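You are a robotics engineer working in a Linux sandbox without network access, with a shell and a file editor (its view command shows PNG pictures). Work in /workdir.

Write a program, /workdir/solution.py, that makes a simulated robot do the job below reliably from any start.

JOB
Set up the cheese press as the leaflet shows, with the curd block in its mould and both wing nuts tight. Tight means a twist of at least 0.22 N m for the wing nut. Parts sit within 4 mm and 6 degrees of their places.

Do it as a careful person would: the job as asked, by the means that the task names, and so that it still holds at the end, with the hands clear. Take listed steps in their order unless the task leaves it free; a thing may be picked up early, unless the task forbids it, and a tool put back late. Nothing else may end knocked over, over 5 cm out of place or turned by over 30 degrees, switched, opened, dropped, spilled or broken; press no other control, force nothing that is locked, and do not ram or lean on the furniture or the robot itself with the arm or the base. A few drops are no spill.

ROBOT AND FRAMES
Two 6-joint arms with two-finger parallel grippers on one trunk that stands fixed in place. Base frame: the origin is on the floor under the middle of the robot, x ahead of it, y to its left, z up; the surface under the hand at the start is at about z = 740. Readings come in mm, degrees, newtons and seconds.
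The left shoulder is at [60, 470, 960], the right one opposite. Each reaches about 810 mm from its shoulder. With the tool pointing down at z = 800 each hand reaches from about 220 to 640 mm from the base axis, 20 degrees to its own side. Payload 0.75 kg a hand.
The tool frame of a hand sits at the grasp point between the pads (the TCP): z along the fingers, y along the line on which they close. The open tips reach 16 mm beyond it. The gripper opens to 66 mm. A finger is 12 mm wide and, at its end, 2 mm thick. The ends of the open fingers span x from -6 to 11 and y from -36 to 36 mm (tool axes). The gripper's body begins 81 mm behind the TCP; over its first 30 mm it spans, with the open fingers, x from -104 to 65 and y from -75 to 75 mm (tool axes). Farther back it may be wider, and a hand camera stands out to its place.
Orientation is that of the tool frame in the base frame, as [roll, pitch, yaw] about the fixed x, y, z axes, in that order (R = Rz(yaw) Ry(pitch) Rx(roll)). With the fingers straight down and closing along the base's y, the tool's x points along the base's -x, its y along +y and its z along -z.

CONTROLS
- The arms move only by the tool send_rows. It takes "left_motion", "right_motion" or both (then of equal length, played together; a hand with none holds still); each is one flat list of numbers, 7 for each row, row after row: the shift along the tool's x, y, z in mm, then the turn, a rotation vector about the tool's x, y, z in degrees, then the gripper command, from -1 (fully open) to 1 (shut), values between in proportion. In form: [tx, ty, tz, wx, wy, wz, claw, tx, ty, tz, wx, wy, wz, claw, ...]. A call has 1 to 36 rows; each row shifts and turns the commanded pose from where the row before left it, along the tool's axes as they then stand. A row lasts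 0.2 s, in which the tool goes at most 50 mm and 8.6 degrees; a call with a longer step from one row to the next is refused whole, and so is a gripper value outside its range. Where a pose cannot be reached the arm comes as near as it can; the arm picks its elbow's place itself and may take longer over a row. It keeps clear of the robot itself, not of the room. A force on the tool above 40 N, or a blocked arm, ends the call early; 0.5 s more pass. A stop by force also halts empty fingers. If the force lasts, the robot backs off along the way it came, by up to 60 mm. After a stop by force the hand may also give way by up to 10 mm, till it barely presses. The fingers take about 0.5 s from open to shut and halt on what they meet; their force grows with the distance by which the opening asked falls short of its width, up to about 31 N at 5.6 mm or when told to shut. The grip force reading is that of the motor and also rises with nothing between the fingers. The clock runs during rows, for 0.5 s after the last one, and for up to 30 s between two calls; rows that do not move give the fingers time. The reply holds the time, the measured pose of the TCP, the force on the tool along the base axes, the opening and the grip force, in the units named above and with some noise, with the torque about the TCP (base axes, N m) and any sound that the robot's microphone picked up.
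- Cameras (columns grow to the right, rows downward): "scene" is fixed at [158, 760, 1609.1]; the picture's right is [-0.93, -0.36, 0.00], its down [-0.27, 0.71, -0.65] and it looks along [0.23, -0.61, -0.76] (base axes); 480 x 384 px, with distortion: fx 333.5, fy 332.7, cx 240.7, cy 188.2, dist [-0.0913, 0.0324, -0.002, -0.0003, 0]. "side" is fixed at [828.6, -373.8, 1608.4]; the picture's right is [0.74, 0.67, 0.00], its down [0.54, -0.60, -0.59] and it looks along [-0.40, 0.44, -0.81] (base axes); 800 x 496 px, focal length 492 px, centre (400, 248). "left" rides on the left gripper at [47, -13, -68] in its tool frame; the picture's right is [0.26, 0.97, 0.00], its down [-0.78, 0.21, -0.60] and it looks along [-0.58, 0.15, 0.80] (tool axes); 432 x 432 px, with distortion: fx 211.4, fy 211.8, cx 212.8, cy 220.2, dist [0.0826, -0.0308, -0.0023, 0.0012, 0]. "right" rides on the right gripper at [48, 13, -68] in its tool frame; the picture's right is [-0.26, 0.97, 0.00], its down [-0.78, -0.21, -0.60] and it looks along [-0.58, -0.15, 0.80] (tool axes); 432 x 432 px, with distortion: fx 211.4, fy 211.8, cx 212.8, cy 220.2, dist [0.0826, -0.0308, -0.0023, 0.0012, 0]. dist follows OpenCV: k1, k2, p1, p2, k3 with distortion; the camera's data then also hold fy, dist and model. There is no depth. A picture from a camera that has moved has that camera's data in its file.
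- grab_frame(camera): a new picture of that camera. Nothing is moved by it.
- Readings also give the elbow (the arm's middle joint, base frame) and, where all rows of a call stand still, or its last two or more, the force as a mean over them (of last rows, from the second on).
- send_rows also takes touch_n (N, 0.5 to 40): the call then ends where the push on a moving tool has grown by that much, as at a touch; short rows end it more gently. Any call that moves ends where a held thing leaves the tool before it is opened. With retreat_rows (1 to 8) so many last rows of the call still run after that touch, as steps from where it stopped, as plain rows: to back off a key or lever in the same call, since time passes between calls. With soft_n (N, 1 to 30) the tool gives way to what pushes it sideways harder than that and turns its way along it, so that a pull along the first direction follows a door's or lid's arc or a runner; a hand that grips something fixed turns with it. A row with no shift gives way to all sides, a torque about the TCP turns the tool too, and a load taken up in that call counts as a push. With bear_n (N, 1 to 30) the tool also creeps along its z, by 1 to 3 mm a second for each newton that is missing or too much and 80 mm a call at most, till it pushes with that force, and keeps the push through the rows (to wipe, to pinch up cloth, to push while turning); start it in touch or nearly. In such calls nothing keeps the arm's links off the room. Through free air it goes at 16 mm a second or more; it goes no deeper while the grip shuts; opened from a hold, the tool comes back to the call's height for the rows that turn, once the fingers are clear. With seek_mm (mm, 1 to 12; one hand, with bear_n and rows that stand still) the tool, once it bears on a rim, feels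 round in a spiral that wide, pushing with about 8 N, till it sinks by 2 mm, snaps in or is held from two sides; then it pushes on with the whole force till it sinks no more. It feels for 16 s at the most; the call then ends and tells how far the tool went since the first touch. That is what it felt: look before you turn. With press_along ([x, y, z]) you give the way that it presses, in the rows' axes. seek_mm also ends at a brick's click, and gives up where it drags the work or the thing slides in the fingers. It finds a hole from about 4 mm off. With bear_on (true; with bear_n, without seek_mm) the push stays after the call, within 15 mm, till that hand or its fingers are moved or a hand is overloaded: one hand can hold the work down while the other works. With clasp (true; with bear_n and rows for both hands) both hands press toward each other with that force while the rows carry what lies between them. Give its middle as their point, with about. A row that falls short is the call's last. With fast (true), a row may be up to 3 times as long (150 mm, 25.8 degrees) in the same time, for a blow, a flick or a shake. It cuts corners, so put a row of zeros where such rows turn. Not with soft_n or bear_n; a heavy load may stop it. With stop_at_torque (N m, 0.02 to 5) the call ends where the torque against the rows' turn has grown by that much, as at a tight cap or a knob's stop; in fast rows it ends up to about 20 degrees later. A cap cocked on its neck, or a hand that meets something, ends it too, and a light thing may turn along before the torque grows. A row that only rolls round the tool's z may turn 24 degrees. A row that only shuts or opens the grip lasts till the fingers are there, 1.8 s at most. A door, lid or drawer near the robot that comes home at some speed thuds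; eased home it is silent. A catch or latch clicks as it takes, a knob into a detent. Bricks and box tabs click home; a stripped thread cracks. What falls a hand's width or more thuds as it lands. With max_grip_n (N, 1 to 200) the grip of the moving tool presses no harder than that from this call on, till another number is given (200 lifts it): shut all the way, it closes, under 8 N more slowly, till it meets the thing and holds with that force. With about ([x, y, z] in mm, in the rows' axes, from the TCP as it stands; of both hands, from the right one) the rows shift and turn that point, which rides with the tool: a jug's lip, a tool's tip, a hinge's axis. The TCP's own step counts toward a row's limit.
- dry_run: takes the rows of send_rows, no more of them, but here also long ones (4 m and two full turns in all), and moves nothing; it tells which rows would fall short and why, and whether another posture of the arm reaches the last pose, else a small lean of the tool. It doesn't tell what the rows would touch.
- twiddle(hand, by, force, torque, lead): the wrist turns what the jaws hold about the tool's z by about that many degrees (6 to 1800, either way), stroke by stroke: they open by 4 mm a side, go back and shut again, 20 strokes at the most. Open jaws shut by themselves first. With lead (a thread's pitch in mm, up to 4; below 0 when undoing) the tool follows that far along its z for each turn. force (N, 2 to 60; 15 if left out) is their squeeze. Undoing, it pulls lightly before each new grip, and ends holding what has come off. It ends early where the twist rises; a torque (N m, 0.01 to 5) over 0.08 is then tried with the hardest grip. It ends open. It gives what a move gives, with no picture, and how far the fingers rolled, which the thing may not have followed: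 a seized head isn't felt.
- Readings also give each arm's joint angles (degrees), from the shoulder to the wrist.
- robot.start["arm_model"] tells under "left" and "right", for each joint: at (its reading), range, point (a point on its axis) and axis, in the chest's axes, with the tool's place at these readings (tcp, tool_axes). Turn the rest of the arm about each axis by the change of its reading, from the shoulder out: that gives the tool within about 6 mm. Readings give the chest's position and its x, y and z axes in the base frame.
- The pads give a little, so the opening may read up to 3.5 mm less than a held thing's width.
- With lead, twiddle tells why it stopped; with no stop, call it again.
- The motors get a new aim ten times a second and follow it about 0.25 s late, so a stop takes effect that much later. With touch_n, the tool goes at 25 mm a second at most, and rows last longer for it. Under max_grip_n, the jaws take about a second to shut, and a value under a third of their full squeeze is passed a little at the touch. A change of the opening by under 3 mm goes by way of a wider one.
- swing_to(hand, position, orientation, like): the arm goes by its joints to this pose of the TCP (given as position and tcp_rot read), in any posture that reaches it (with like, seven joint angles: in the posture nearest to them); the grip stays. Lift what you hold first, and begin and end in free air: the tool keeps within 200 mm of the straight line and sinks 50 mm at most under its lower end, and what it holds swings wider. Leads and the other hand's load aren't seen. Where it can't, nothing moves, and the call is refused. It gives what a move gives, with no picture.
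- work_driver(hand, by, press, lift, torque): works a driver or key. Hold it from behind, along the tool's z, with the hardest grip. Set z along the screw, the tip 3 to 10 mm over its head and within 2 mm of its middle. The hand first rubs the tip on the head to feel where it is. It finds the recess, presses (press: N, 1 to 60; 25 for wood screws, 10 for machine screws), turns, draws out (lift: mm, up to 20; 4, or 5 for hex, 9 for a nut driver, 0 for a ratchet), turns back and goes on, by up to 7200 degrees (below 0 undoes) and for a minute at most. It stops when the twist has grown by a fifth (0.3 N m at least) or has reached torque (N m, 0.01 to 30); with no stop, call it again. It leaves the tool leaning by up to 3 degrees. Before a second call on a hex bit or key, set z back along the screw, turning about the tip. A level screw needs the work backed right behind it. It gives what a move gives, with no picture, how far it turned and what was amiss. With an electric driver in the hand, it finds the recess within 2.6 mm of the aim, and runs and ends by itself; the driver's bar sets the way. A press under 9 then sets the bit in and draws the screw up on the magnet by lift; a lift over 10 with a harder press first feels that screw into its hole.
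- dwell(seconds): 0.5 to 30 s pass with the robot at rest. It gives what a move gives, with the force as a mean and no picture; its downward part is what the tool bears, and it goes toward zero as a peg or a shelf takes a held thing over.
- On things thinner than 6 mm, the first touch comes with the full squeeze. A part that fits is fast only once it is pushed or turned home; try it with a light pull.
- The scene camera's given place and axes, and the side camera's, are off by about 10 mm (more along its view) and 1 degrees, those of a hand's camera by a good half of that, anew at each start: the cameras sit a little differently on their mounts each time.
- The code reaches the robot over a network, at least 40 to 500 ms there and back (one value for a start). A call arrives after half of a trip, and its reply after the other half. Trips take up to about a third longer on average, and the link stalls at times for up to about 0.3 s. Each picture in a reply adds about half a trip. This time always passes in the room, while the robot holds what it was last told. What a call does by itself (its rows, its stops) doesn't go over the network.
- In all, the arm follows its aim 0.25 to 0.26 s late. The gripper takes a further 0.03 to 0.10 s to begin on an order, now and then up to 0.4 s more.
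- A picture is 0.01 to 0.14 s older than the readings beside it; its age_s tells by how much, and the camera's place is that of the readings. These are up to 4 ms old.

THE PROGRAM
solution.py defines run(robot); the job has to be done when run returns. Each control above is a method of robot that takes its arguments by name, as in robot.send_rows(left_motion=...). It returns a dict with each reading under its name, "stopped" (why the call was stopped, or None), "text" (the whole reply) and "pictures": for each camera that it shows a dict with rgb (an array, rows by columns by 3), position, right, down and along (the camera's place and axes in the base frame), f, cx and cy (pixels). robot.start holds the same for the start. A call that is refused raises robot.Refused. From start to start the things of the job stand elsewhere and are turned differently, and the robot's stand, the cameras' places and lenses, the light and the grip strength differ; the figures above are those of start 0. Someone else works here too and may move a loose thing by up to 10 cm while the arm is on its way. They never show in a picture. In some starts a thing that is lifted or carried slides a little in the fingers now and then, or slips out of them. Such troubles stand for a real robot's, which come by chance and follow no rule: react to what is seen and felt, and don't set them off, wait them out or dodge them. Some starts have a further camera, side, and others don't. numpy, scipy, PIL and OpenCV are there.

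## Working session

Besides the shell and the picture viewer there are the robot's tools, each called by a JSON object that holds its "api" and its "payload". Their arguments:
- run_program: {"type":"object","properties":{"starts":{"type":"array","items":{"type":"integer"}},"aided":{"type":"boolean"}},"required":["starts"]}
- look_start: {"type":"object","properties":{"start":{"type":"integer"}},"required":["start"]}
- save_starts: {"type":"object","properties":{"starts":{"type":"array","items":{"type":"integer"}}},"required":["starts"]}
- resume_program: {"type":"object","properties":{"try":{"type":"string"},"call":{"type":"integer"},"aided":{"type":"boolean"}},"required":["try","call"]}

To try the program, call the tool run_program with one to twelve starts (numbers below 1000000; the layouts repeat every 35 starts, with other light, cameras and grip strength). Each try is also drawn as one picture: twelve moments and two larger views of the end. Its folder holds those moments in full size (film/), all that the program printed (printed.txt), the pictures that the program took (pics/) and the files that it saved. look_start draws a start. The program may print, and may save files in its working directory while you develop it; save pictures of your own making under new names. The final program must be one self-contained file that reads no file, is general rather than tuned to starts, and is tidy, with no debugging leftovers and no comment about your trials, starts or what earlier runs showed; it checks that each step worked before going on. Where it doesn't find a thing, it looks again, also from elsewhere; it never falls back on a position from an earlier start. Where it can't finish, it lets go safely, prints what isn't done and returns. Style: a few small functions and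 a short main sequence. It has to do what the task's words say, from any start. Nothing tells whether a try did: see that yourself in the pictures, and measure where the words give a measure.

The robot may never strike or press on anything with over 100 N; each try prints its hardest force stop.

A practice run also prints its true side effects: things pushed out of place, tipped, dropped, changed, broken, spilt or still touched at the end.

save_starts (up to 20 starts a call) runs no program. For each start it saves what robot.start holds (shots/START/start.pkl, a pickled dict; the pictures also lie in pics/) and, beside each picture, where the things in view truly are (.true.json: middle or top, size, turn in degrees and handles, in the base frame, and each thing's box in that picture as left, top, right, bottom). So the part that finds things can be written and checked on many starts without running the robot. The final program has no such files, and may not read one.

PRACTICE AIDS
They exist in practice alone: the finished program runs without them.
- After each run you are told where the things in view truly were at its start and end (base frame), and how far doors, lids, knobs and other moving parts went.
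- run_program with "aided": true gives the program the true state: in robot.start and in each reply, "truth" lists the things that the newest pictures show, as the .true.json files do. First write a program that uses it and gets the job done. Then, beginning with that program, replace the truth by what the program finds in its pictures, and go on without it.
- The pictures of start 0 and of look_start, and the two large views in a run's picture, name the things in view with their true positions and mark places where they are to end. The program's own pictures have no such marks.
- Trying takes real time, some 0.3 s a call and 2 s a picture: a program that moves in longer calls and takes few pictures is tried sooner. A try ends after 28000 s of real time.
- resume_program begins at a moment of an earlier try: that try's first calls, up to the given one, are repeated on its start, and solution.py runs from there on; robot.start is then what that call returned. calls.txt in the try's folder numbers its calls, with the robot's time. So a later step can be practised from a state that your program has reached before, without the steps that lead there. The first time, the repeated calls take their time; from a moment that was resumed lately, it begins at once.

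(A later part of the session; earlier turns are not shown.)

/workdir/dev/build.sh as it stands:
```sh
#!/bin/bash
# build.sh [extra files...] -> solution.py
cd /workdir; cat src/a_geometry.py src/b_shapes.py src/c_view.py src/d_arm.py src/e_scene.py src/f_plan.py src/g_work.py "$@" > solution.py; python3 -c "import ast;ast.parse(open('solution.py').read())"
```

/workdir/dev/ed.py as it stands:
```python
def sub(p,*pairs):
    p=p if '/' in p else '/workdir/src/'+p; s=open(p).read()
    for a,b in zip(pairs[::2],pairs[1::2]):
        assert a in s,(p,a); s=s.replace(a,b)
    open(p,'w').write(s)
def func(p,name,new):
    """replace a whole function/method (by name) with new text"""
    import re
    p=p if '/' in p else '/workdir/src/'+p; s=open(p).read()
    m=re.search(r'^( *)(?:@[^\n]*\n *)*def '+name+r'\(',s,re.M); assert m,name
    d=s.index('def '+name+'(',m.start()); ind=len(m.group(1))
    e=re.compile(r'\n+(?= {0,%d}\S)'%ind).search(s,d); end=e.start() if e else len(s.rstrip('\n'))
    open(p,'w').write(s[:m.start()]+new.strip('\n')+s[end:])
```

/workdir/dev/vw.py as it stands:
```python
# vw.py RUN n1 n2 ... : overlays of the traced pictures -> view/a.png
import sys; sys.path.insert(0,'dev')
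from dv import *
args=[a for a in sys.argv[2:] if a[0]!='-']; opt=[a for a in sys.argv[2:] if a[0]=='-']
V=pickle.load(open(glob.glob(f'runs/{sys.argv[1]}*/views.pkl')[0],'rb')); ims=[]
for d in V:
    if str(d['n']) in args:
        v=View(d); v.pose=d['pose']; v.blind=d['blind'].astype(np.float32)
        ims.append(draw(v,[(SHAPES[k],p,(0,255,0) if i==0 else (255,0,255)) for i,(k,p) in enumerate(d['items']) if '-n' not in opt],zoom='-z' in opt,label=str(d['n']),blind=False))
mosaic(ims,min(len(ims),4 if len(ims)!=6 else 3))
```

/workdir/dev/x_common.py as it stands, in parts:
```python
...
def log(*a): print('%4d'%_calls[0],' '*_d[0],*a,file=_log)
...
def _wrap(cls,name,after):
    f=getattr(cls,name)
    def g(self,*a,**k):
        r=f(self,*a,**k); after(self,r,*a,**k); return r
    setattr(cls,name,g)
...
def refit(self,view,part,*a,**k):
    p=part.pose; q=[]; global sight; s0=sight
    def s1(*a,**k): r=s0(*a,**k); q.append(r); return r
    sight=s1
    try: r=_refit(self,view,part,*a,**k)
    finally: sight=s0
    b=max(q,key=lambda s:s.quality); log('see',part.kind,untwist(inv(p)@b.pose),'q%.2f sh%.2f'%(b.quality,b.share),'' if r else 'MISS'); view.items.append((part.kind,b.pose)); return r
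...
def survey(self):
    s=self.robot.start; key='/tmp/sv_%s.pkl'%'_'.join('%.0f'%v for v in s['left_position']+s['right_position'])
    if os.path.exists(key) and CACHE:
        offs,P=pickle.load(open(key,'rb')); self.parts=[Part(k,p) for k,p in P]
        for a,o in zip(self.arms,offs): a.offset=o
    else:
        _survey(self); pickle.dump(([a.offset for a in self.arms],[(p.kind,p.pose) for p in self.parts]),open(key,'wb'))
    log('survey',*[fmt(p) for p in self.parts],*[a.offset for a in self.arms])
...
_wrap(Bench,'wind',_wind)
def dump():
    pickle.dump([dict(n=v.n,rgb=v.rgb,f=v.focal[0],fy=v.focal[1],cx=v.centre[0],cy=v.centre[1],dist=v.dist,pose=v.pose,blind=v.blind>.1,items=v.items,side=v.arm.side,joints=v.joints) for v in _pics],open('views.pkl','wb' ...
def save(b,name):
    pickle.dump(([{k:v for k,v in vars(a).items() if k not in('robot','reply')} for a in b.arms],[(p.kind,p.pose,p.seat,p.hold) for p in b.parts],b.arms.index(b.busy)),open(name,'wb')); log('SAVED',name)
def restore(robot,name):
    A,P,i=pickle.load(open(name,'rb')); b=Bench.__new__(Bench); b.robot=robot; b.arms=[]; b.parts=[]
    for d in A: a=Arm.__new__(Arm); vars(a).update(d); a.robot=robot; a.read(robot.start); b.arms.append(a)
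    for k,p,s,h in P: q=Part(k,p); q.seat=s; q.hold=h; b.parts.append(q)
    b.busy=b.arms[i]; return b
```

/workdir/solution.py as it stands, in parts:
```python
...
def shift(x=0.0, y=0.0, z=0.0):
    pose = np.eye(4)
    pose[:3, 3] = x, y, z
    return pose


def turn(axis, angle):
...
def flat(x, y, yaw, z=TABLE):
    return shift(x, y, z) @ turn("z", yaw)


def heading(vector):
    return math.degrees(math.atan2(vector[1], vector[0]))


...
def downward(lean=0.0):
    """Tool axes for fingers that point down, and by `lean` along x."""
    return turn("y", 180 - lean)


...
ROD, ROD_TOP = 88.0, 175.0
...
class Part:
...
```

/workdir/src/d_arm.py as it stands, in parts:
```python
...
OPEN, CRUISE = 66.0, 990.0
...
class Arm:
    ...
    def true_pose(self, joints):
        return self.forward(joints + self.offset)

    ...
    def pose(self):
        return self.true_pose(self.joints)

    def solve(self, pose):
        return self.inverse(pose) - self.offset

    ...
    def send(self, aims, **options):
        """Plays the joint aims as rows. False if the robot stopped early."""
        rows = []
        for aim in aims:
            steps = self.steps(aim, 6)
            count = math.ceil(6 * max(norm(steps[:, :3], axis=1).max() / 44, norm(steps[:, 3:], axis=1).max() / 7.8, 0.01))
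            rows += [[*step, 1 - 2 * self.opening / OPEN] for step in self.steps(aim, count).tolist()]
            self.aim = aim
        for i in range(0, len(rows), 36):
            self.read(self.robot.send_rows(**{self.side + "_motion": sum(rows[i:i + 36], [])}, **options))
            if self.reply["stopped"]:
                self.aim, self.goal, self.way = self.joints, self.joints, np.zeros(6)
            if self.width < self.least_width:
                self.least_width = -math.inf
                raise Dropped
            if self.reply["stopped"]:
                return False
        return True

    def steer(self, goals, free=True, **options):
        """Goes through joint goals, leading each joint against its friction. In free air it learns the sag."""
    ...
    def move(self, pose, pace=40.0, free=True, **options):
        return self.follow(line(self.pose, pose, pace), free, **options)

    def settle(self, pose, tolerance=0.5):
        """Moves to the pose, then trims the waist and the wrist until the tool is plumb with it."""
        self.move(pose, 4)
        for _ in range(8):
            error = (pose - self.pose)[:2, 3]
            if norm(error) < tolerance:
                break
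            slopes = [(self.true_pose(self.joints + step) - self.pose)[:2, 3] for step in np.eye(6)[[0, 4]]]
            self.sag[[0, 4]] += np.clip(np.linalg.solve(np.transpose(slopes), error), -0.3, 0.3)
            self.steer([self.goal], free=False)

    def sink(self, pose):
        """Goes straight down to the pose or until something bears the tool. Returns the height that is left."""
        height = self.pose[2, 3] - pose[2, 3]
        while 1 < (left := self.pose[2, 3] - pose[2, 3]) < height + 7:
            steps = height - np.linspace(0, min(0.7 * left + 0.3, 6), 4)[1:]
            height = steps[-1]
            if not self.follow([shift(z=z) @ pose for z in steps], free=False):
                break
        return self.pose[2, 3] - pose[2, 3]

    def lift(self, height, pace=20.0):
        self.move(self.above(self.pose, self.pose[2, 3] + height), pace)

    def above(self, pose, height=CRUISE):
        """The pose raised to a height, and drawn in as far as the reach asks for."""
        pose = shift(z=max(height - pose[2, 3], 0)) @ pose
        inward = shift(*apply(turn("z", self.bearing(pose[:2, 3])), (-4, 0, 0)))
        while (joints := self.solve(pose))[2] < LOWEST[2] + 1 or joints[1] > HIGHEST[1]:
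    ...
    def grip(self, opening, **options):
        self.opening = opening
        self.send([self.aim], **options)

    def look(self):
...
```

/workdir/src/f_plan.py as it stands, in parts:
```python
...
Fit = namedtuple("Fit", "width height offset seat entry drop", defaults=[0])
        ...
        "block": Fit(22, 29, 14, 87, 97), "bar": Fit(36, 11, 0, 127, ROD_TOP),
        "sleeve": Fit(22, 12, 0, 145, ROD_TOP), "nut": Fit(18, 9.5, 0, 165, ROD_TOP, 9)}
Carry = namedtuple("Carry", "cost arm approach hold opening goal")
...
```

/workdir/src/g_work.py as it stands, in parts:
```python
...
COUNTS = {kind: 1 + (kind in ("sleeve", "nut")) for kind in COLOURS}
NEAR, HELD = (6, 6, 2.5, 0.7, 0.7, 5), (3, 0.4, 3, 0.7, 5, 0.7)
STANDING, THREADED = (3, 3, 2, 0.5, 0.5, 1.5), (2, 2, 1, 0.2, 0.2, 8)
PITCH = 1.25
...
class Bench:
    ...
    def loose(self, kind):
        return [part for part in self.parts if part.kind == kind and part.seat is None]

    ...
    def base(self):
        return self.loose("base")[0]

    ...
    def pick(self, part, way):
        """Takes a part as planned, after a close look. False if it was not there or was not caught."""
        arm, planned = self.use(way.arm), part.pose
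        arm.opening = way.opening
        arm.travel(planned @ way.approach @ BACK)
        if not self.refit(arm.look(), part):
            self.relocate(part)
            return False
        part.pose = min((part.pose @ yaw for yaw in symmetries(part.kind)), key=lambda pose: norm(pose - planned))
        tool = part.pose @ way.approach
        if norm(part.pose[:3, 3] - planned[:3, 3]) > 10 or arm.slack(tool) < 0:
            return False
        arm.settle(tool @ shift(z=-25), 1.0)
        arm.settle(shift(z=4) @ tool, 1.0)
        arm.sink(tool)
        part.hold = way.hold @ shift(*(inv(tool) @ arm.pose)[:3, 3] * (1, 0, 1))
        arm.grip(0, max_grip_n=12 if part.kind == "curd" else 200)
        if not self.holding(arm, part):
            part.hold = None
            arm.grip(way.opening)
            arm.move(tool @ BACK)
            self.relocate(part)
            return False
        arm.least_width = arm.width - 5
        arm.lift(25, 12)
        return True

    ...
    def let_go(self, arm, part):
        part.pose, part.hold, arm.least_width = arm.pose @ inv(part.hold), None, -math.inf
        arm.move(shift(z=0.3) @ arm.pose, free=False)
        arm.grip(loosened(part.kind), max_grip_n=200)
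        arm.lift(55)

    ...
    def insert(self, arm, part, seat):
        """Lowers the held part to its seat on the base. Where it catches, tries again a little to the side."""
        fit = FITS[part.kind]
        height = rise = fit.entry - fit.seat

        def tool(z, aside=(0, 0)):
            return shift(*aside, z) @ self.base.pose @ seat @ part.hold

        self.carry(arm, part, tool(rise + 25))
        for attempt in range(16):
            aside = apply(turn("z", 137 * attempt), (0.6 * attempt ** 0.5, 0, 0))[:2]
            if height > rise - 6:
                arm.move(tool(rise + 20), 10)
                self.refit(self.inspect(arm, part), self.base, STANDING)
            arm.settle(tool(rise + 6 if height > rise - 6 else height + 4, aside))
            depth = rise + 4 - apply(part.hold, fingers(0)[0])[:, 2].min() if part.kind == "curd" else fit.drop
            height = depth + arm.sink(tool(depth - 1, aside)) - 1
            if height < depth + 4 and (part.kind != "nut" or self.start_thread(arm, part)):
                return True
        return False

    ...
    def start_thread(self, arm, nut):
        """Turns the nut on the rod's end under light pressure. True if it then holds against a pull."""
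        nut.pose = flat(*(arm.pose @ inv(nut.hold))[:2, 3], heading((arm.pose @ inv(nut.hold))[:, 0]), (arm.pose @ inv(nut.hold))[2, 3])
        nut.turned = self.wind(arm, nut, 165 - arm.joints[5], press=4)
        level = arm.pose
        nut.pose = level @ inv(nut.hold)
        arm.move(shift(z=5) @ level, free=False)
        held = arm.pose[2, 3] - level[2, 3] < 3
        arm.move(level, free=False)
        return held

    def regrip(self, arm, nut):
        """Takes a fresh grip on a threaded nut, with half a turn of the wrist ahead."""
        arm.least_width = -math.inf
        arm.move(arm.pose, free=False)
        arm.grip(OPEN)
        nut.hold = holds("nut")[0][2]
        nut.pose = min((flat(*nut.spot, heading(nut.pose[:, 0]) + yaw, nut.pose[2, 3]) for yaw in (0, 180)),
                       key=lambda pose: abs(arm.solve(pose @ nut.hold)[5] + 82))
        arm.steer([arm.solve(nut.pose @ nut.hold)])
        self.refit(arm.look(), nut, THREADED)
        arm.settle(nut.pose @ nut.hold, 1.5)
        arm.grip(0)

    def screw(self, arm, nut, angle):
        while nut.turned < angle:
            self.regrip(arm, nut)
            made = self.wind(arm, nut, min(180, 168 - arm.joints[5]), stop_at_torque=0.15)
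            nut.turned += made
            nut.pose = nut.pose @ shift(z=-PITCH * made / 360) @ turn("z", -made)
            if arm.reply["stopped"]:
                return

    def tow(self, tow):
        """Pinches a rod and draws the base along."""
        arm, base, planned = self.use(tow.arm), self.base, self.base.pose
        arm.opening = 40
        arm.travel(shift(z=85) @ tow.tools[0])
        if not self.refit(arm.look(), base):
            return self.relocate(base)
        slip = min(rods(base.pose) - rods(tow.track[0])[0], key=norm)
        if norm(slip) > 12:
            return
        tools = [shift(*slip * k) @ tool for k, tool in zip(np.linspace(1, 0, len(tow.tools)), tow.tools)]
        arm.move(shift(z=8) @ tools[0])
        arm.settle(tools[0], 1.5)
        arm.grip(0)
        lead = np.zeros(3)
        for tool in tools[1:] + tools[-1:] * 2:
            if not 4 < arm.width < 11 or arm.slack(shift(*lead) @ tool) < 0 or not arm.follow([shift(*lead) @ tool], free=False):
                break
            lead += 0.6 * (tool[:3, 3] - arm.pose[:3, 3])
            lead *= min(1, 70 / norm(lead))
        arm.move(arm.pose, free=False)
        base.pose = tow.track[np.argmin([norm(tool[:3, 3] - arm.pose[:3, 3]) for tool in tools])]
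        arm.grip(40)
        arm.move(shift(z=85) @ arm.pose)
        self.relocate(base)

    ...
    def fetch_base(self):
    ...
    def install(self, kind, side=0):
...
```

```bash
cd /workdir && cut -c1-150 runs/019*/trace.txt | awk '/install grid/{p=1} p' | head -n 150
```

```text
 117  install grid 0
 117   pick grid(526.5,232.5,739.8|50.0 t0.1) L20 c2.2 ->(333.6,-51.8,774.9|-52.5 t0.5)
 120    see grid [-0.2 -0.6 -0.8 -0.4 -0.1  0.1] q0.89 sh0.84 
 136    sunk [-0.9 -0.6  0.9] F [-1.6  1.3  1.4]
 138   insert L grid(526.9,232.0,739.0|50.1 t0.4) (0.0,0.0,35.0|180.0 t0.0)
 141    held grid [-0.4  0.4  0.7 -0.3 -0.2  0.2] w 57.0
 141    see base [-0.3  0.1 -0.7 -0.1 -0.2  0.5] q0.45 sh0.13 
 146    settled [-0.2 -0.1 -0.5]
 152    sunk [ 1.4 -0.3  0.6] F [ 1.6 -1.8  5.1]
 152   let_go L grid(330.5,-48.6,815.9|-52.4 t0.5)
 155  install mould 0
 155   pick mould(448.6,366.7,740.1|28.6 t0.1) L0 c0.2 ->(333.7,-52.3,786.2|-52.0 t0.3)
 157    see mould [-0.9 -0.3  0.4  0.3  0.   0.1] q0.69 sh1.00 
 168    sunk [ 0.   0.1 -0.6] F [-0.8  0.2  1.5]
 170   insert L mould(448.0,366.0,740.5|28.7 t0.3) (-0.0,0.0,47.0|180.0 t0.0)
 173    held mould [-0.1  0.7  0.3  0.6 -0.1 -0.1] w 57.0
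 173    see base [-0.4 -0.1  0.1 -0.  -0.1  0.1] q0.38 sh0.15 
 182    settled [-1.  -0.8 -6.2]
 187    sunk [-0.2 -1.4  1.2] F [-1.7  2.1  5.1]
 187   let_go L mould(335.0,-47.7,801.3|-52.2 t1.9)
 190  install curd 0
 190   pick curd(456.6,539.4,749.7|130.8 t2.1) L10 c0.5 ->(334.0,-52.6,786.3|-51.9 t0.3)
 192    see curd [-1.1  1.6  2.   1.7  2.2 -0. ] q0.64 sh1.00 
 202    sunk [ 1.7  0.1 -2.6] F [-0.4  0.5  2.2]
 204   insert L curd(456.0,537.5,751.7|130.7 t1.7) (0.0,0.0,47.0|180.0 t0.0)
 207    held curd [ 1.5  0.1  2.4  0.4 -2.2  0.2] w 45.6
 207    see base [-1.2 -0.2 -0.5  0.1  0.  -0.2] q0.50 sh0.15 
 211    settled [-0.3 -0.1  0.5]
 218    sunk [-0.3 -0.2 -0.5] F [ 1.7 -0.7  4.8]
 218   let_go L curd(337.4,-56.1,856.7|-51.6 t2.8)
 221  install block 0
 221   pick block(365.7,-426.6,742.6|-173.2 t0.8) R0 c0.5 ->(334.8,-53.3,825.9|-52.1 t0.2)
 224    see block [-0.3  0.3  0.   0.7  0.6 -0.1] q0.67 sh1.00 
 239    sunk [-0.1  0.5 -0.7] F [-1.   0.   0.8]
 241   insert R block(366.0,-426.9,742.6|-173.3 t1.7) (0.0,0.0,87.0|180.0 t0.0)
 244    held block [-0.1  0.3  1.   0.7  0.1  0.8] w 21.3
 244    see base [ 2.6 -0.7  1.   0.5  0.6 -0.3] q0.55 sh0.28 
 253    settled [ 7.9 -4.6 12.9]
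 255    sunk [ 2.4 -5.8 30.2] F [ 5.7 -4.3 24.9]
 257    held block [ 2.8  0.   2.9  0.9 -5.1 -0. ] w 21.2
 257    see base [-0.4 -0.3 -0.2  0.   0.1  0.1] q0.54 sh0.32 
 266    settled [-1.5  2.7 15.7]
 268    sunk [-0.3 -0.3 32.5] F [ 2.6  2.2 32.7]
 270    held block [-4.4  0.1  1.7  0.3  6.5 -0.5] w 21.1
 270    see base [ 0.3  0.4  0.1  0.   0.1 -0. ] q0.43 sh0.34 
 279    settled [-0.2  1.1 17.2]
 281    sunk [-1.8 -4.8 34.5] F [ 0.6  3.7 32.6]
 283    held block [-5.   0.  -1.9 -0.5 13.5 -1.4] w 21.1
 283    see base [-0.2 -0.3 -0.1 -0.1 -0.1 -0. ] q0.57 sh0.39 
 285    STOP right stopped in row 1 (right hand): the force on the tool passed its limit at 40 N (the readings are from after the
 292    settled [ 1.3 -2.5 15.8]
 295    STOP right stopped in row 3 (right hand): the force on the tool passed its limit at 42 N (the readings are from after the
 295    sunk [ 3.1  0.9 22.1] F [-1.8  0.   5.7]
 297    held block [ 3.2  0.2 -1.3 -0.2 -4.7 -0.3] w 21.1
 297    see base [ 0.3 -0.4 -0.1 -0.1 -0.1 -0.1] q0.54 sh0.30 
 306    settled [-4.   1.9 -0.2]
 308    STOP right stopped in row 3 (right hand): the force on the tool passed its limit at 41 N (the readings are from after the
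 308    sunk [-3.9  4.5 14.2] F [-0.1  1.   5.7]
 310    held block [-4.3  0.7 -2.6  0.  10.5 -0.3] w 21.5
 310    see base [-0.1 -0.   0.4 -0.1 -0.1 -0. ] q0.59 sh0.26 
 319    settled [ -1.1   1.4 -16.5]
 319    sunk [-1.1  1.4  0.5] F [-1.2  1.4  1.1]
 319   let_go R block(320.3,-42.2,840.9|-51.6 t10.0)
 322  install bar 0
 322   pick bar(358.3,-282.5,740.8|-147.2 t0.4) R0 c0.5 ->(334.1,-48.9,866.9|-52.5 t0.7)
 324    see bar [-0.5  0.2 -0.   0.  -0.1 -0. ] q0.88 sh0.73 
 333    sunk [-0.4 -0.1 -0.7] F [-1.9 -0.7  2. ]
 335   insert R bar(358.8,-282.4,740.8|-147.2 t0.5) (0.0,0.0,127.0|180.0 t0.0)
 338    held bar [-0.1  0.1  0.  -0.   0.6  0.1] w 35.5
 338    see base [-0.3  0.6  1.9  0.4  0.2  0.2] q0.58 sh0.17 
 344    settled [-0.4  0.1 -5.6]
 351    sunk [ 1.1 -0.3 17.3] F [-1.8 -4.1 17.9]
 360    settled [-0.2 -0.5 -3.4]
 367    sunk [-0.2 -0.8  2.1] F [-2.5 -4.4 13.5]
 367   let_go R bar(336.3,-53.3,934.9|-52.9 t1.1)
 370  install sleeve -1
 370   pick sleeve(553.0,-312.0,740.0|0.0 t0.0) R0 c0.2 ->(388.0,-118.1,888.1|-22.4 t1.1)
 372    see sleeve [ 3.1  0.7  1.   0.1 -0.2  0.7] q0.61 sh1.00 
 377    sunk [-1.6  0.5 -1.6] F [-1.3  0.1  1. ]
 379   insert R sleeve(556.1,-311.3,741.0|0.7 t0.2) (-88.0,0.0,145.0|-150.0 t0.0)
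 382    held sleeve [ 1.1  0.6  0.3 -0.1 -1.5  0. ] w 20.3
 382    see base [ 0.5  0.5 -0.9  0.1 -0.4 -0.3] q0.46 sh0.36 
 386    settled [-0.1  0.4 -1.9]
 394    sunk [0.2 0.5 0.9] F [ 3.6  2.2 11.5]
 394   let_go R sleeve(390.9,-120.1,939.4|-22.8 t2.7)
 397  install sleeve 1
 397   pick sleeve(252.4,101.3,740.1|4.9 t0.0) L0 c1.6 ->(281.0,21.1,885.1|157.3 t0.8)
 400    see sleeve [ 0.2 -0.8 -1.1  0.1  0.1  0.7] q0.58 sh1.00 
 410    sunk [-0.2  0.8 -0.1] F [-1.3 -0.1  0.9]
 412   insert L sleeve(252.6,100.5,739.0|5.7 t0.1) (88.0,-0.0,145.0|30.0 t0.0)
 415    held sleeve [-1.1  0.   0.6 -0.1  1.2 -0. ] w 19.5
 415    see base [-0.4  0.6 -0.4  0.2 -0.1  0.9] q0.63 sh0.36 
 421    settled [ 0.4  0.1 -4.8]
 428    sunk [-0.5 -2.9  0.8] F [ 2.1 -4.6  2.6]
 428   let_go L sleeve(280.6,20.4,931.7|157.3 t1.0)
 431  SAVED /tmp/s0a.pkl
 431  install nut 1
 431   pick nut(389.5,198.5,740.0|-39.2 t0.3) L0 c0.4 ->(280.5,19.9,905.0|68.2 t1.0)
 433    see nut [ 0.2 -0.  -2.4 -0.1  0.3 -0.1] q0.62 sh1.00 
 443    sunk [ 0.2 -1.2  1.5] F [-7.   7.1 19.2]
 444    STOP left stopped in row 1 (left hand): the force on the tool passed its limit at 40 N (the readings are from after the 
 446    relocate nut(389.6,198.3,737.5|-39.3 t0.5)
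 448     see nut [-0.8  0.9 -0.1  0.5  0.   0.4] q0.22 sh1.00 MISS
 452   pick FAILED
 452   pick nut(386.3,195.5,740.0|141.4 t0.1) L0 c0.4 ->(280.5,19.9,905.0|-111.8 t1.0)
 454    see nut [-1.  -0.  -1.7  0.  -0.2  0.1] q0.57 sh1.00 
 463    sunk [-0.   0.3  0.5] F [-0.7  0.   6.5]
 465   insert L nut(387.1,194.9,738.3|141.5 t0.0) (88.0,0.0,165.0|120.0 t0.0)
 468    held nut [-0.4 -0.5  1.8  0.2 -1.   0. ] w 16.9
 468    see base [-2.3  0.3 -0.3  0.  -0.3 -0.1] q0.63 sh0.23 
 472    settled [-0.3 -0.3  0.4]
 474    sunk [-1.3  1.1  0.6] F [ 0.  -0.4  5.2]
 474    start_thread L nut(276.9,19.0,933.6|-112.1 t1.6)
 476     wind 296 z926.7 F [ 0.8 -2.3 -2.6] M 0.02 lag 0.11 w 15.8
 478  screw L nut(279.4,15.8,910.5|-48.3 t0.5) 1700
 482   see nut [-0.2  0.5 -1.   0.   0.  -0.6] q0.20 sh1.00 MISS
 489   wind 180 z927.5 F [ 6.3 -9.6 -2.9] M 0.01 lag 0.48 w 15.8
 493   see nut [-1.2  0.9 -0.9  0.   0.   0.6] q0.37 sh1.00 
 497   wind 180 z927.0 F [ 1.5 -4.4  2.5] M 0.01 lag 0.22 w 15.9
 501   see nut [-0.5  0.1 -0.2 -0.   0.  -1.1] q0.42 sh1.00 
 506   wind 180 z927.1 F [-0.6 -0.4  2.1] M 0.0 lag 0.46 w 15.9
 510   see nut [-0.4 -0.   0.2  0.  -0.  -0.1] q0.41 sh1.00 
 513   wind 179 z922.7 F [  4.4 -10.   -0.1] M 0.01 lag 0.29 w 16.0
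 517   see nut [ 0.   0.1  0.3  0.1 -0.  -0.8] q0.40 sh1.00 
 521   wind 180 z925.4 F [  4.3 -11.7  -3.6] M 0.03 lag 0.11 w 15.8
 525   see nut [-0.5 -0.1  0.3  0.  -0.  -0. ] q0.46 sh1.00 
 529   wind 180 z922.1 F [  5.9 -11.2  -0.5] M 0.01 lag -0.13 w 15.8
 533   see nut [-0.5  0.2  0.1  0.   0.  -1.2] q0.39 sh1.00 
 536   wind 180 z921.8 F [  6.  -15.4  -0.1] M 0.05 lag -0.01 w 15.7
 540   see nut [-0.2 -0.3 -0.   0.   0.   0.1] q0.47 sh1.00 
 545   wind 180 z923.1 F [ 1.2 -4.9 -0.6] M 0.07 lag -0.07 w 16.0
 545  let_go L nut(277.9,18.8,905.2|131.3 t0.0)
 549  install nut -1
 549   pick nut(551.9,-203.9,740.0|48.1 t0.0) R0 c0.5 ->(390.9,-121.1,905.3|8.1 t0.9)
 552    see nut [-0.7  0.9 -2.3  0.5 -0.1  1.2] q0.76 sh1.00 
 569    sunk [-0.6  0.6  3.3] F [-5.6  0.5 14.5]
 571   insert R nut(550.7,-203.8,737.7|49.3 t0.5) (-88.0,0.0,165.0|-120.0 t0.0)
 576    held nut [ 2.6  0.3 -3.4 -0.2 -7.   1. ] w 16.7
 576    see base [ 3.6 -2.   0.1 -0.4  0.2 -0.6] q0.54 sh0.44 
 579    settled [0.1 0.5 0.8]
 583    sunk [0.1 1.3 0.4] F [1.3 0.8 9.9]
 583    start_thread R nut(396.2,-126.0,931.4|8.7 t6.3)
 585     wind 306 z938.8 F [-2.6 -3.5  2.8] M 0.07 lag 0.67 w 16.7
 587  screw R nut(389.0,-112.8,914.2|61.3 t1.2) 1700
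 591   see nut [ 0.3 -0.3  0.  -0.  -0.  -0.6] q0.00 sh1.00 MISS
 595   wind 180 z929.8 F [-1.  -1.5 -0.7] M 0.04 lag 0.81 w 20.7
 599   see nut [-1.1  0.5 -0.1  0.  -0.   2.1] q-0.01 sh1.00 MISS
 605   wind 180 z929.6 F [-2.  -3.5  0.9] M 0.03 lag 1.33 w 20.8
 609   see nut [-0.8  0.9 -0.2  0.   0.   1.6] q-0.01 sh1.00 MISS
 616   wind 180 z929.5 F [1.  1.4 0.6] M 0.01 lag 0.85 w 20.8
```

View /workdir/runs/019_start0/film.png

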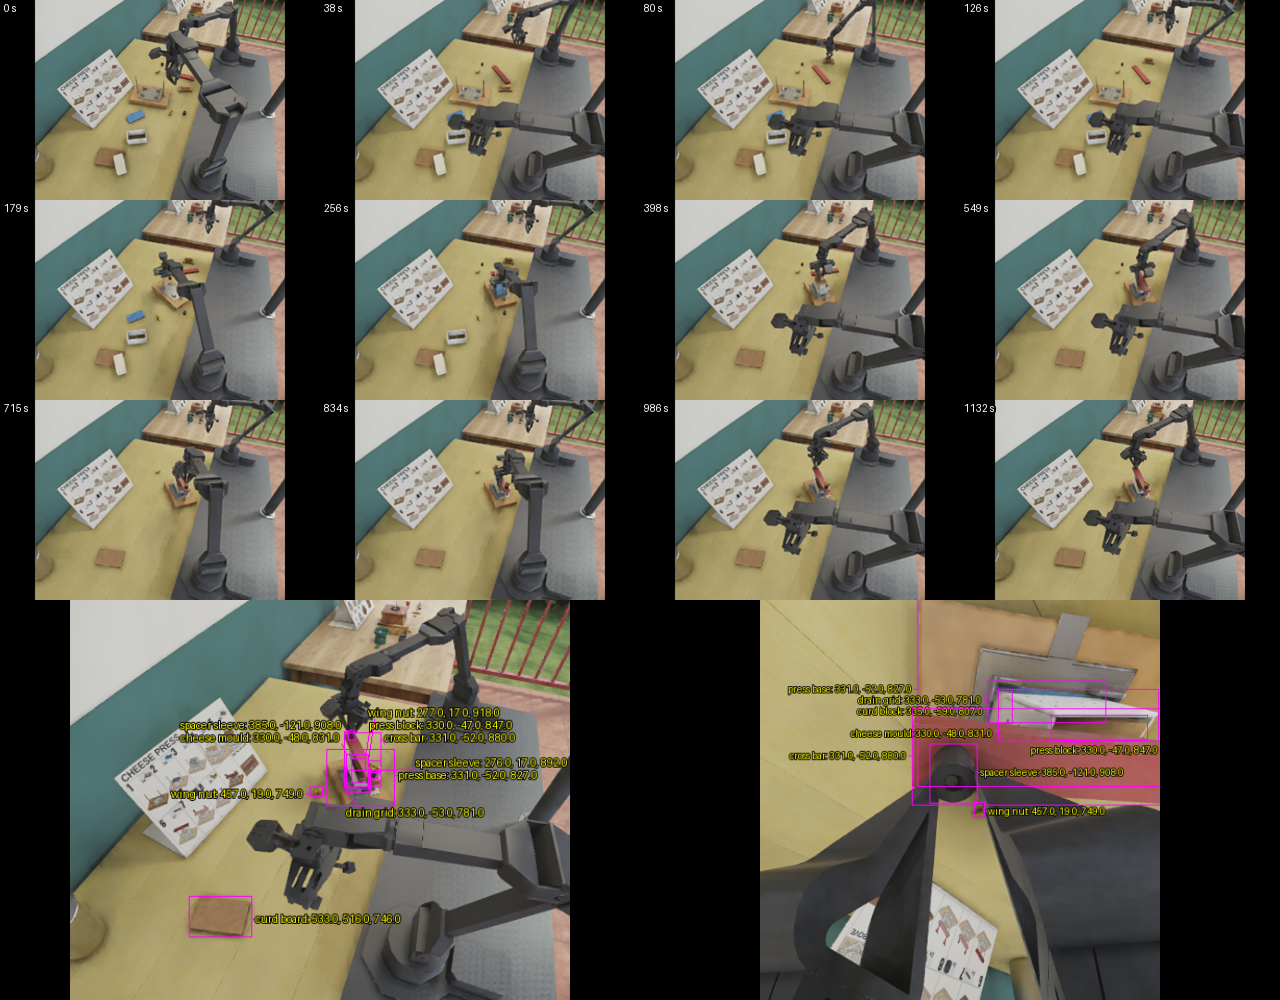

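```bash
cd /workdir && python3 dev/vw.py 019 207 244 257 338 576 591
```

```text
(no output)
```

View /workdir/view/a.png

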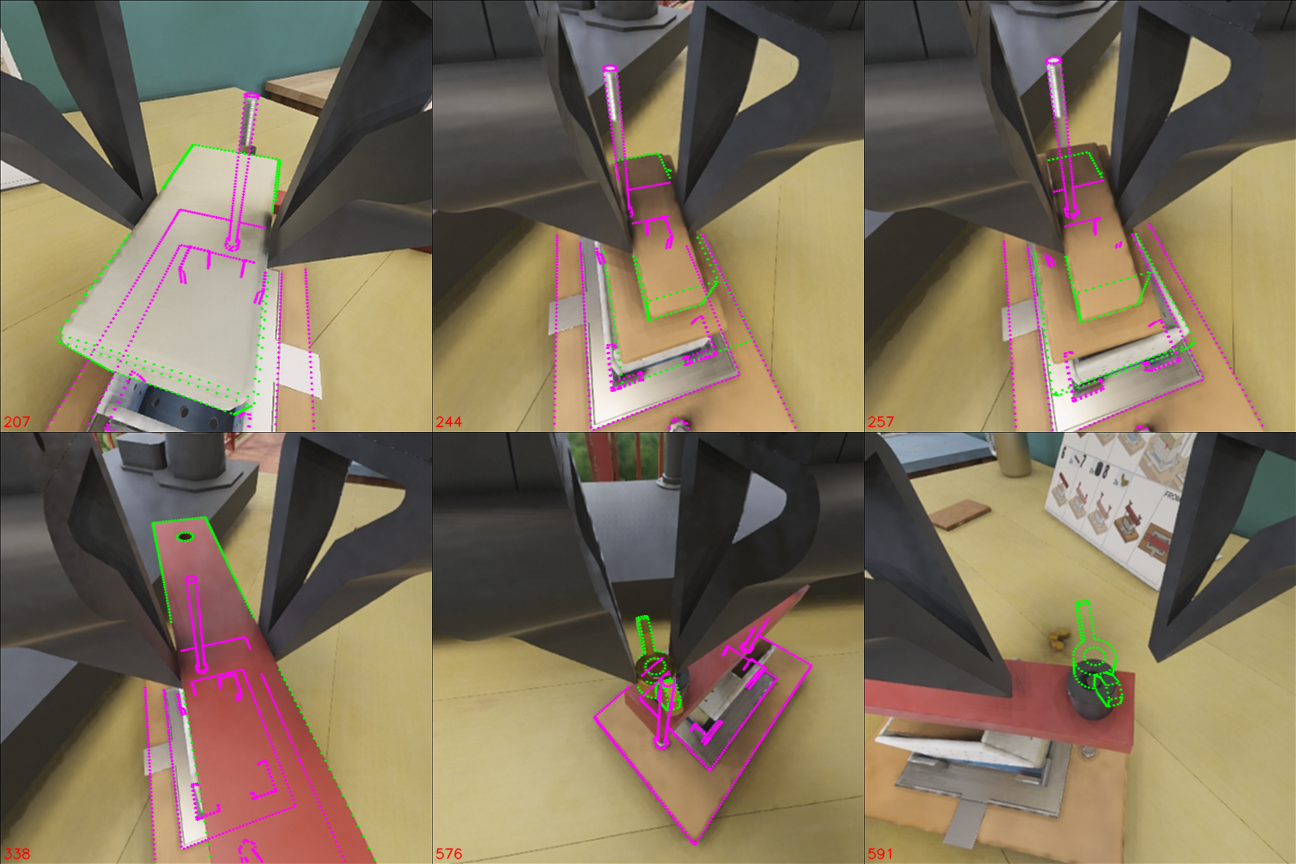

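```bash
cd /workdir && stat -c '%y %n' runs/019_start0/{calls.txt,film.png,trace.txt} solution.py; cat > /tmp/p.py <<'EOF'
import sys; sys.path.insert(0,'dev')
from ed import *
func('d_arm.py','settle','''
    def settle(self, pose, tolerance=0.5):
        """Comes down to the pose, then trims the waist and the wrist until the tool is plumb with it."""
        if self.pose[2, 3] > pose[2, 3] + 14:
            self.move(shift(z=10) @ pose, 10)
        self.sink(pose)
        self.trim(pose, tolerance)

    def trim(self, pose, tolerance):
        for _ in range(8):
            error = (pose - self.pose)[:2, 3]
            if norm(error) < tolerance:
                break
            slopes = [(self.true_pose(self.joints + step) - self.pose)[:2, 3] for step in np.eye(6)[[0, 4]]]
            self.sag[[0, 4]] += np.clip(np.linalg.solve(np.transpose(slopes), error), -0.3, 0.3)
            self.steer([self.goal], free=False)

    def roll(self, angle, **options):
        """Turns the last joint alone, and returns the angle that it made."""
        before = self.joints[5]
        self.steer([self.goal + (0, 0, 0, 0, 0, angle)], free=False, **options)
        return self.joints[5] - before

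    def ease(self):
        """Stops pressing on whatever the tool has met."""
        if norm((self.true_pose(self.goal) - self.pose)[:3, 3]) > 2.5:
            self.move(shift(z=0.3) @ self.pose, free=False)
''')
sub('g_work.py','''        arm.settle(tool @ shift(z=-25), 1.0)
        arm.settle(shift(z=4) @ tool, 1.0)
        arm.sink(tool)
''','''        arm.move(tool @ shift(z=-25))
        arm.trim(tool @ shift(z=-25), 1.5)
        arm.move(tool @ shift(z=-8), 6)
        arm.settle(tool, 1.0)
        arm.ease()
''','''        arm.move(shift(z=0.3) @ arm.pose, free=False)
        arm.grip(loosened''','''        arm.ease()
        arm.grip(loosened''','rise + 4 - apply','rise + 10 - apply','(6, 6, 2.5, 0.7, 0.7, 5)','(6, 6, 0.7, 0.7, 0.7, 5)',
'''            arm.settle(tool(rise + 6 if height > rise - 6 else height + 4, aside))
''','''                arm.settle(tool(rise + 4, aside))
            else:
                arm.move(tool(height + 4, 2 * aside), free=False)
''','''        arm.move(shift(z=8) @ tools[0])
''','')
func('g_work.py','regrip','''
    def regrip(self, arm, nut):
        """Takes a fresh grip on a threaded nut, on its axis and with half a turn of the wrist ahead."""
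        arm.grip(OPEN)
        tool = min((nut.pose @ turn("z", yaw) @ shift(z=12) @ downward() @ shift(z=-8) for yaw in (0, 180)),
                   key=lambda pose: abs(arm.solve(pose)[5] + 82))
        arm.roll(arm.solve(tool)[5] - arm.goal[5])
        if abs(arm.pose[2, 3] - tool[2, 3]) > 1.5 or norm((arm.pose - tool)[:2, 3]) > 2:
            arm.move(shift(z=6) @ tool)
            arm.sink(shift(z=-0.5) @ tool)
        arm.trim(tool, 0.6)
        arm.grip(0)
''')
func('g_work.py','screw','''
    def screw(self, arm, nut, angle):
        arm.least_width = -math.inf
        while nut.turned < angle:
            self.regrip(arm, nut)
            before = arm.pose
            made = arm.roll(180, stop_at_torque=0.12)
            nut.turned += made
            spot = (before + arm.pose)[:2, 3] / 2 if made > 150 else nut.spot
            nut.pose = flat(*spot, heading(nut.pose[:, 0]) - made, nut.pose[2, 3] - PITCH * made / 360)
            if arm.reply["stopped"]:
                return
''')
sub('g_work.py','''        nut.pose = level @ inv(nut.hold)
''','''        nut.pose = level @ inv(nut.hold)
        nut.pose = flat(*nut.spot, heading(nut.pose[:, 0]), nut.pose[2, 3])
''')
sub('f_plan.py','Fit(18, 9.5, 0, 165, ROD_TOP, 9)','Fit(18, 11, 0, 165, ROD_TOP, 9)')
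sub('dev/x_common.py',"def dump():","""def _roll(self,r,ang,**k):
    if ang>0 and self.opening==0: log('roll %.1f'%r,'j6 %.1f'%self.joints[5],self.pose[:3,3],'F',np.array(self.reply[self.side+'_wrist_force']),'M',self.reply[self.side+'_wrist_torque'][2],'lag %.2f'%(self.aim-self.joints)[5],'w',self.width)
_wrap(Arm,'roll',_roll)
def dump():""","[(p.kind,p.pose,p.seat,p.hold) for p in b.parts]","[(p.kind,p.pose,p.seat,p.hold,getattr(p,'turned',0)) for p in b.parts]","for k,p,s,h in P: q=Part(k,p);","for k,p,s,h,t in P: q=Part(k,p); q.turned=t;")
EOF
python3 /tmp/p.py && cat > dev/e5.py <<'EOF'
def leave(b,a,p):
    a.grip(OPEN); a.lift(55); p.hold=None; p.seat=inv(b.base.pose)@p.pose; b.refit(a.look(),p,THREADED)
def run(robot):
    b=Bench(robot)
    try:
        b.survey()
        if len(b.loose('sleeve'))<2: b.parts.append(Part('sleeve',flat(553,-312,0)))
        b.fetch_base()
        for k,s in (('grid',0),('mould',0),('curd',0),('block',0),('bar',0),('sleeve',-1),('sleeve',1)):
            save(b,'/tmp/s0_%s%d.pkl'%(k,s)); b.install(k,s); b.busy.look()
        save(b,'/tmp/s0a.pkl')
        a,p=b.install('nut',1); b.screw(a,p,1700); leave(b,a,p)
        a,p=b.install('nut',-1); b.screw(a,p,1700); b.regrip(a,p); save(b,'/tmp/s0b.pkl')
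    finally: dump()
EOF
dev/build.sh dev/x_common.py dev/e5.py
```

```text
1970-01-01 00:00:00.000000000 +0000 runs/019_start0/calls.txt
1970-01-01 00:00:00.000000000 +0000 runs/019_start0/film.png
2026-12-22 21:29:28.615937243 +0000 runs/019_start0/trace.txt
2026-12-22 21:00:23.654420091 +0000 solution.py
```

{"api": "run_program", "payload": {"starts": [0], "aided": true}}

```text
start 0: the program crashed; ended at 377 s after 232 calls; force stops 0; side effects: none; picture: runs/020_start0/film.png
truly, at the start (base frame, mm): press base middle [501.0, 44.0, 827.0], turned 8.0 degrees; drain grid middle [525.0, 228.0, 746.0], turned -131.0 degrees; cheese mould middle [450.0, 363.0, 765.0], turned 28.0 degrees; curd block middle [459.0, 534.0, 772.0], turned 130.0 degrees; press block middle [301.0, -108.0, 760.0], turned -159.0 degrees; cross bar middle [376.0, -235.0, 749.0], turned -2.0 degrees; spacer sleeve middle [551.0, -316.0, 750.0], turned 72.0 degrees; spacer sleeve middle [250.0, 99.0, 750.0], turned -51.0 degrees; wing nut middle [332.0, 134.0, 752.0], turned -102.0 degrees; wing nut middle [548.0, -208.0, 752.0], turned 49.0 degrees
truly, at the end (base frame, mm): press base middle [316.0, -72.0, 827.0], turned -59.0 degrees; drain grid middle [315.0, -72.0, 781.0], turned 121.0 degrees; cheese mould middle [232.0, -134.0, 787.0], turned -5.0 degrees; curd block middle [459.0, 534.0, 772.0], turned 130.0 degrees; press block middle [445.0, -374.0, 760.0], turned 14.0 degrees; cross bar middle [353.0, -284.0, 749.0], turned -147.0 degrees; spacer sleeve middle [551.0, -316.0, 750.0], turned 72.0 degrees; spacer sleeve middle [250.0, 99.0, 750.0], turned -51.0 degrees; wing nut middle [388.0, 197.0, 752.0], turned 140.0 degrees; wing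 nut middle [548.0, -208.0, 752.0], turned 49.0 degrees; curd board middle [533.0, 516.0, 746.0], turned -76.0 degrees
Traceback (most recent call last):
  File "solution.py", line 1209, in run
    save(b,'/tmp/s0_%s%d.pkl'%(k,s)); b.install(k,s); b.busy.look()
                                      ~~~~~~~~~^^^^^
  File "solution.py", line 1138, in g
    try: r=f(self,*a,**k)
           ~^^^^^^^^^^^^^
  File "solution.py", line 1099, in install
    way, part = min(ways, key=lambda pair: pair[0].cost if pair[0] else 100 + norm(pair[1].spot - seat[:2, 3]))
                ~~~^^^^^^^^^^^^^^^^^^^^^^^^^^^^^^^^^^^^^^^^^^^^^^^^^^^^^^^^^^^^^^^^^^^^^^^^^^^^^^^^^^^^^^^^^^^^
ValueError: min() iterable argument is empty
```

```bash
cd /workdir && cut -c1-150 runs/020*/trace.txt | awk '/install grid/{p=1} p' | grep -v -e ' pick ' -e ' insert ' -e let_go | head -n 150
```

```text
 100  install grid 0
 103    see grid [-0.4 -0.6 -0.6 -0.4 -0.1  0.1] q0.89 sh0.86 
 113    sunk [ 3.1 -1.9  1. ] F [-6.8  2.8  9.8]
 125    STOP left stopped in row 7 (left hand): the held thing left the tool; the commanded pose is now the measured one
 125   recover L
 126    relocate grid(494.9,173.0,740.0|31.9 t0.0)
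 128     see grid [ 2.2  1.6 -0.1  0.   0.   1. ] q-0.00 sh1.00 MISS
 134    see grid [-0.8 -0.3  1.1 -0.2 -0.3  0.5] q0.89 sh0.81 
 141    sunk [-2.3  1.5  0.7] F [-3.5  0.6  4.6]
 152    held grid [-0.4  0.3  0.5  0.   0.   0.9] w 56.9
 152    see base [-1.2  0.1 -1.3 -0.6 -0.2  0.4] q0.50 sh0.13 
 155    sunk [0.8 1.8 0.8] F [-0.5  0.   1. ]
 157    settled [-0.2  0.   0.5]
 164    sunk [ 0.1 -2.   0.7] F [ 0.9 -0.1  4.1]
 168  SAVED /tmp/s0_mould0.pkl
 168  install mould 0
 170    see mould [-0.6 -0.3 -0.   0.3 -0.3  0.1] q0.69 sh1.00 
 177    sunk [-0.   2.9  0.9] F [ 0.8 -0.2  0.8]
 185    held mould [-4.6  0.3 -5.9 -0.8  7.3  1.1] w 57.1
 185    see base [ 1.3 -2.5 -3.2 -0.2 -0.1 -1.7] q0.08 sh0.31 MISS
 188    sunk [34.1 16.6  4.6] F [10.8  5.9  9.8]
 194    STOP left stopped in row 1 (left hand): the arm was blocked; the commanded pose is now the measured one
 196    settled [30.1 19.6  4.3]
 197    STOP left stopped in row 3 (left hand): the arm was blocked; the commanded pose is now the measured one
 197    sunk [25.2 20.5 20.4] F [-1.8  1.3 -0.3]
 198    STOP left stopped in row 5 (left hand): the held thing left the tool; the commanded pose is now the measured one
 198   recover L
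 199    relocate mould(287.7,-65.5,740.0|-56.6 t0.0)
 202     see mould [ 0.1 -4.  -0.8 -0.1 -0.2  0.9] q0.20 sh0.56 MISS
 206     sweep
```

```bash
cd /workdir && sed -n '168,190p' runs/020*/calls.txt | tr '\n' ';' | sed 's/send_rows//g'; ls runs/020*/ runs/020*/film | head -40 | tr '\n' ' '; python3 dev/vw.py 020 128 152 170 185
```

```text
168 273.1 s grab_frame;169 279.0 s ;170 279.4 s grab_frame;171 280.6 s ;172 281.6 s ;173 282.6 s ;174 284.0 s ;175 285.5 s ;176 286.9 s ;177 288.3 s ;178 289.4 s ;179 290.4 s ;180 291.6 s ;181 293.3 s ;182 294.7 s ;183 299.2 s ;184 301.3 s ;185 301.6 s grab_frame;186 304.3 s ;187 305.7 s ;188 307.1 s ;189 308.1 s ;190 309.1 s ;runs/020_start0/: calls.txt film film.png pics printed.txt solution.py trace.txt views.pkl  runs/020_start0/film: 00_0s.png 01_20s.png 02_46s.png 03_68s.png 04_97s.png 05_117s.png 06_146s.png 07_176s.png 08_220s.png 09_259s.png 10_321s.png 11_377s.png 
```

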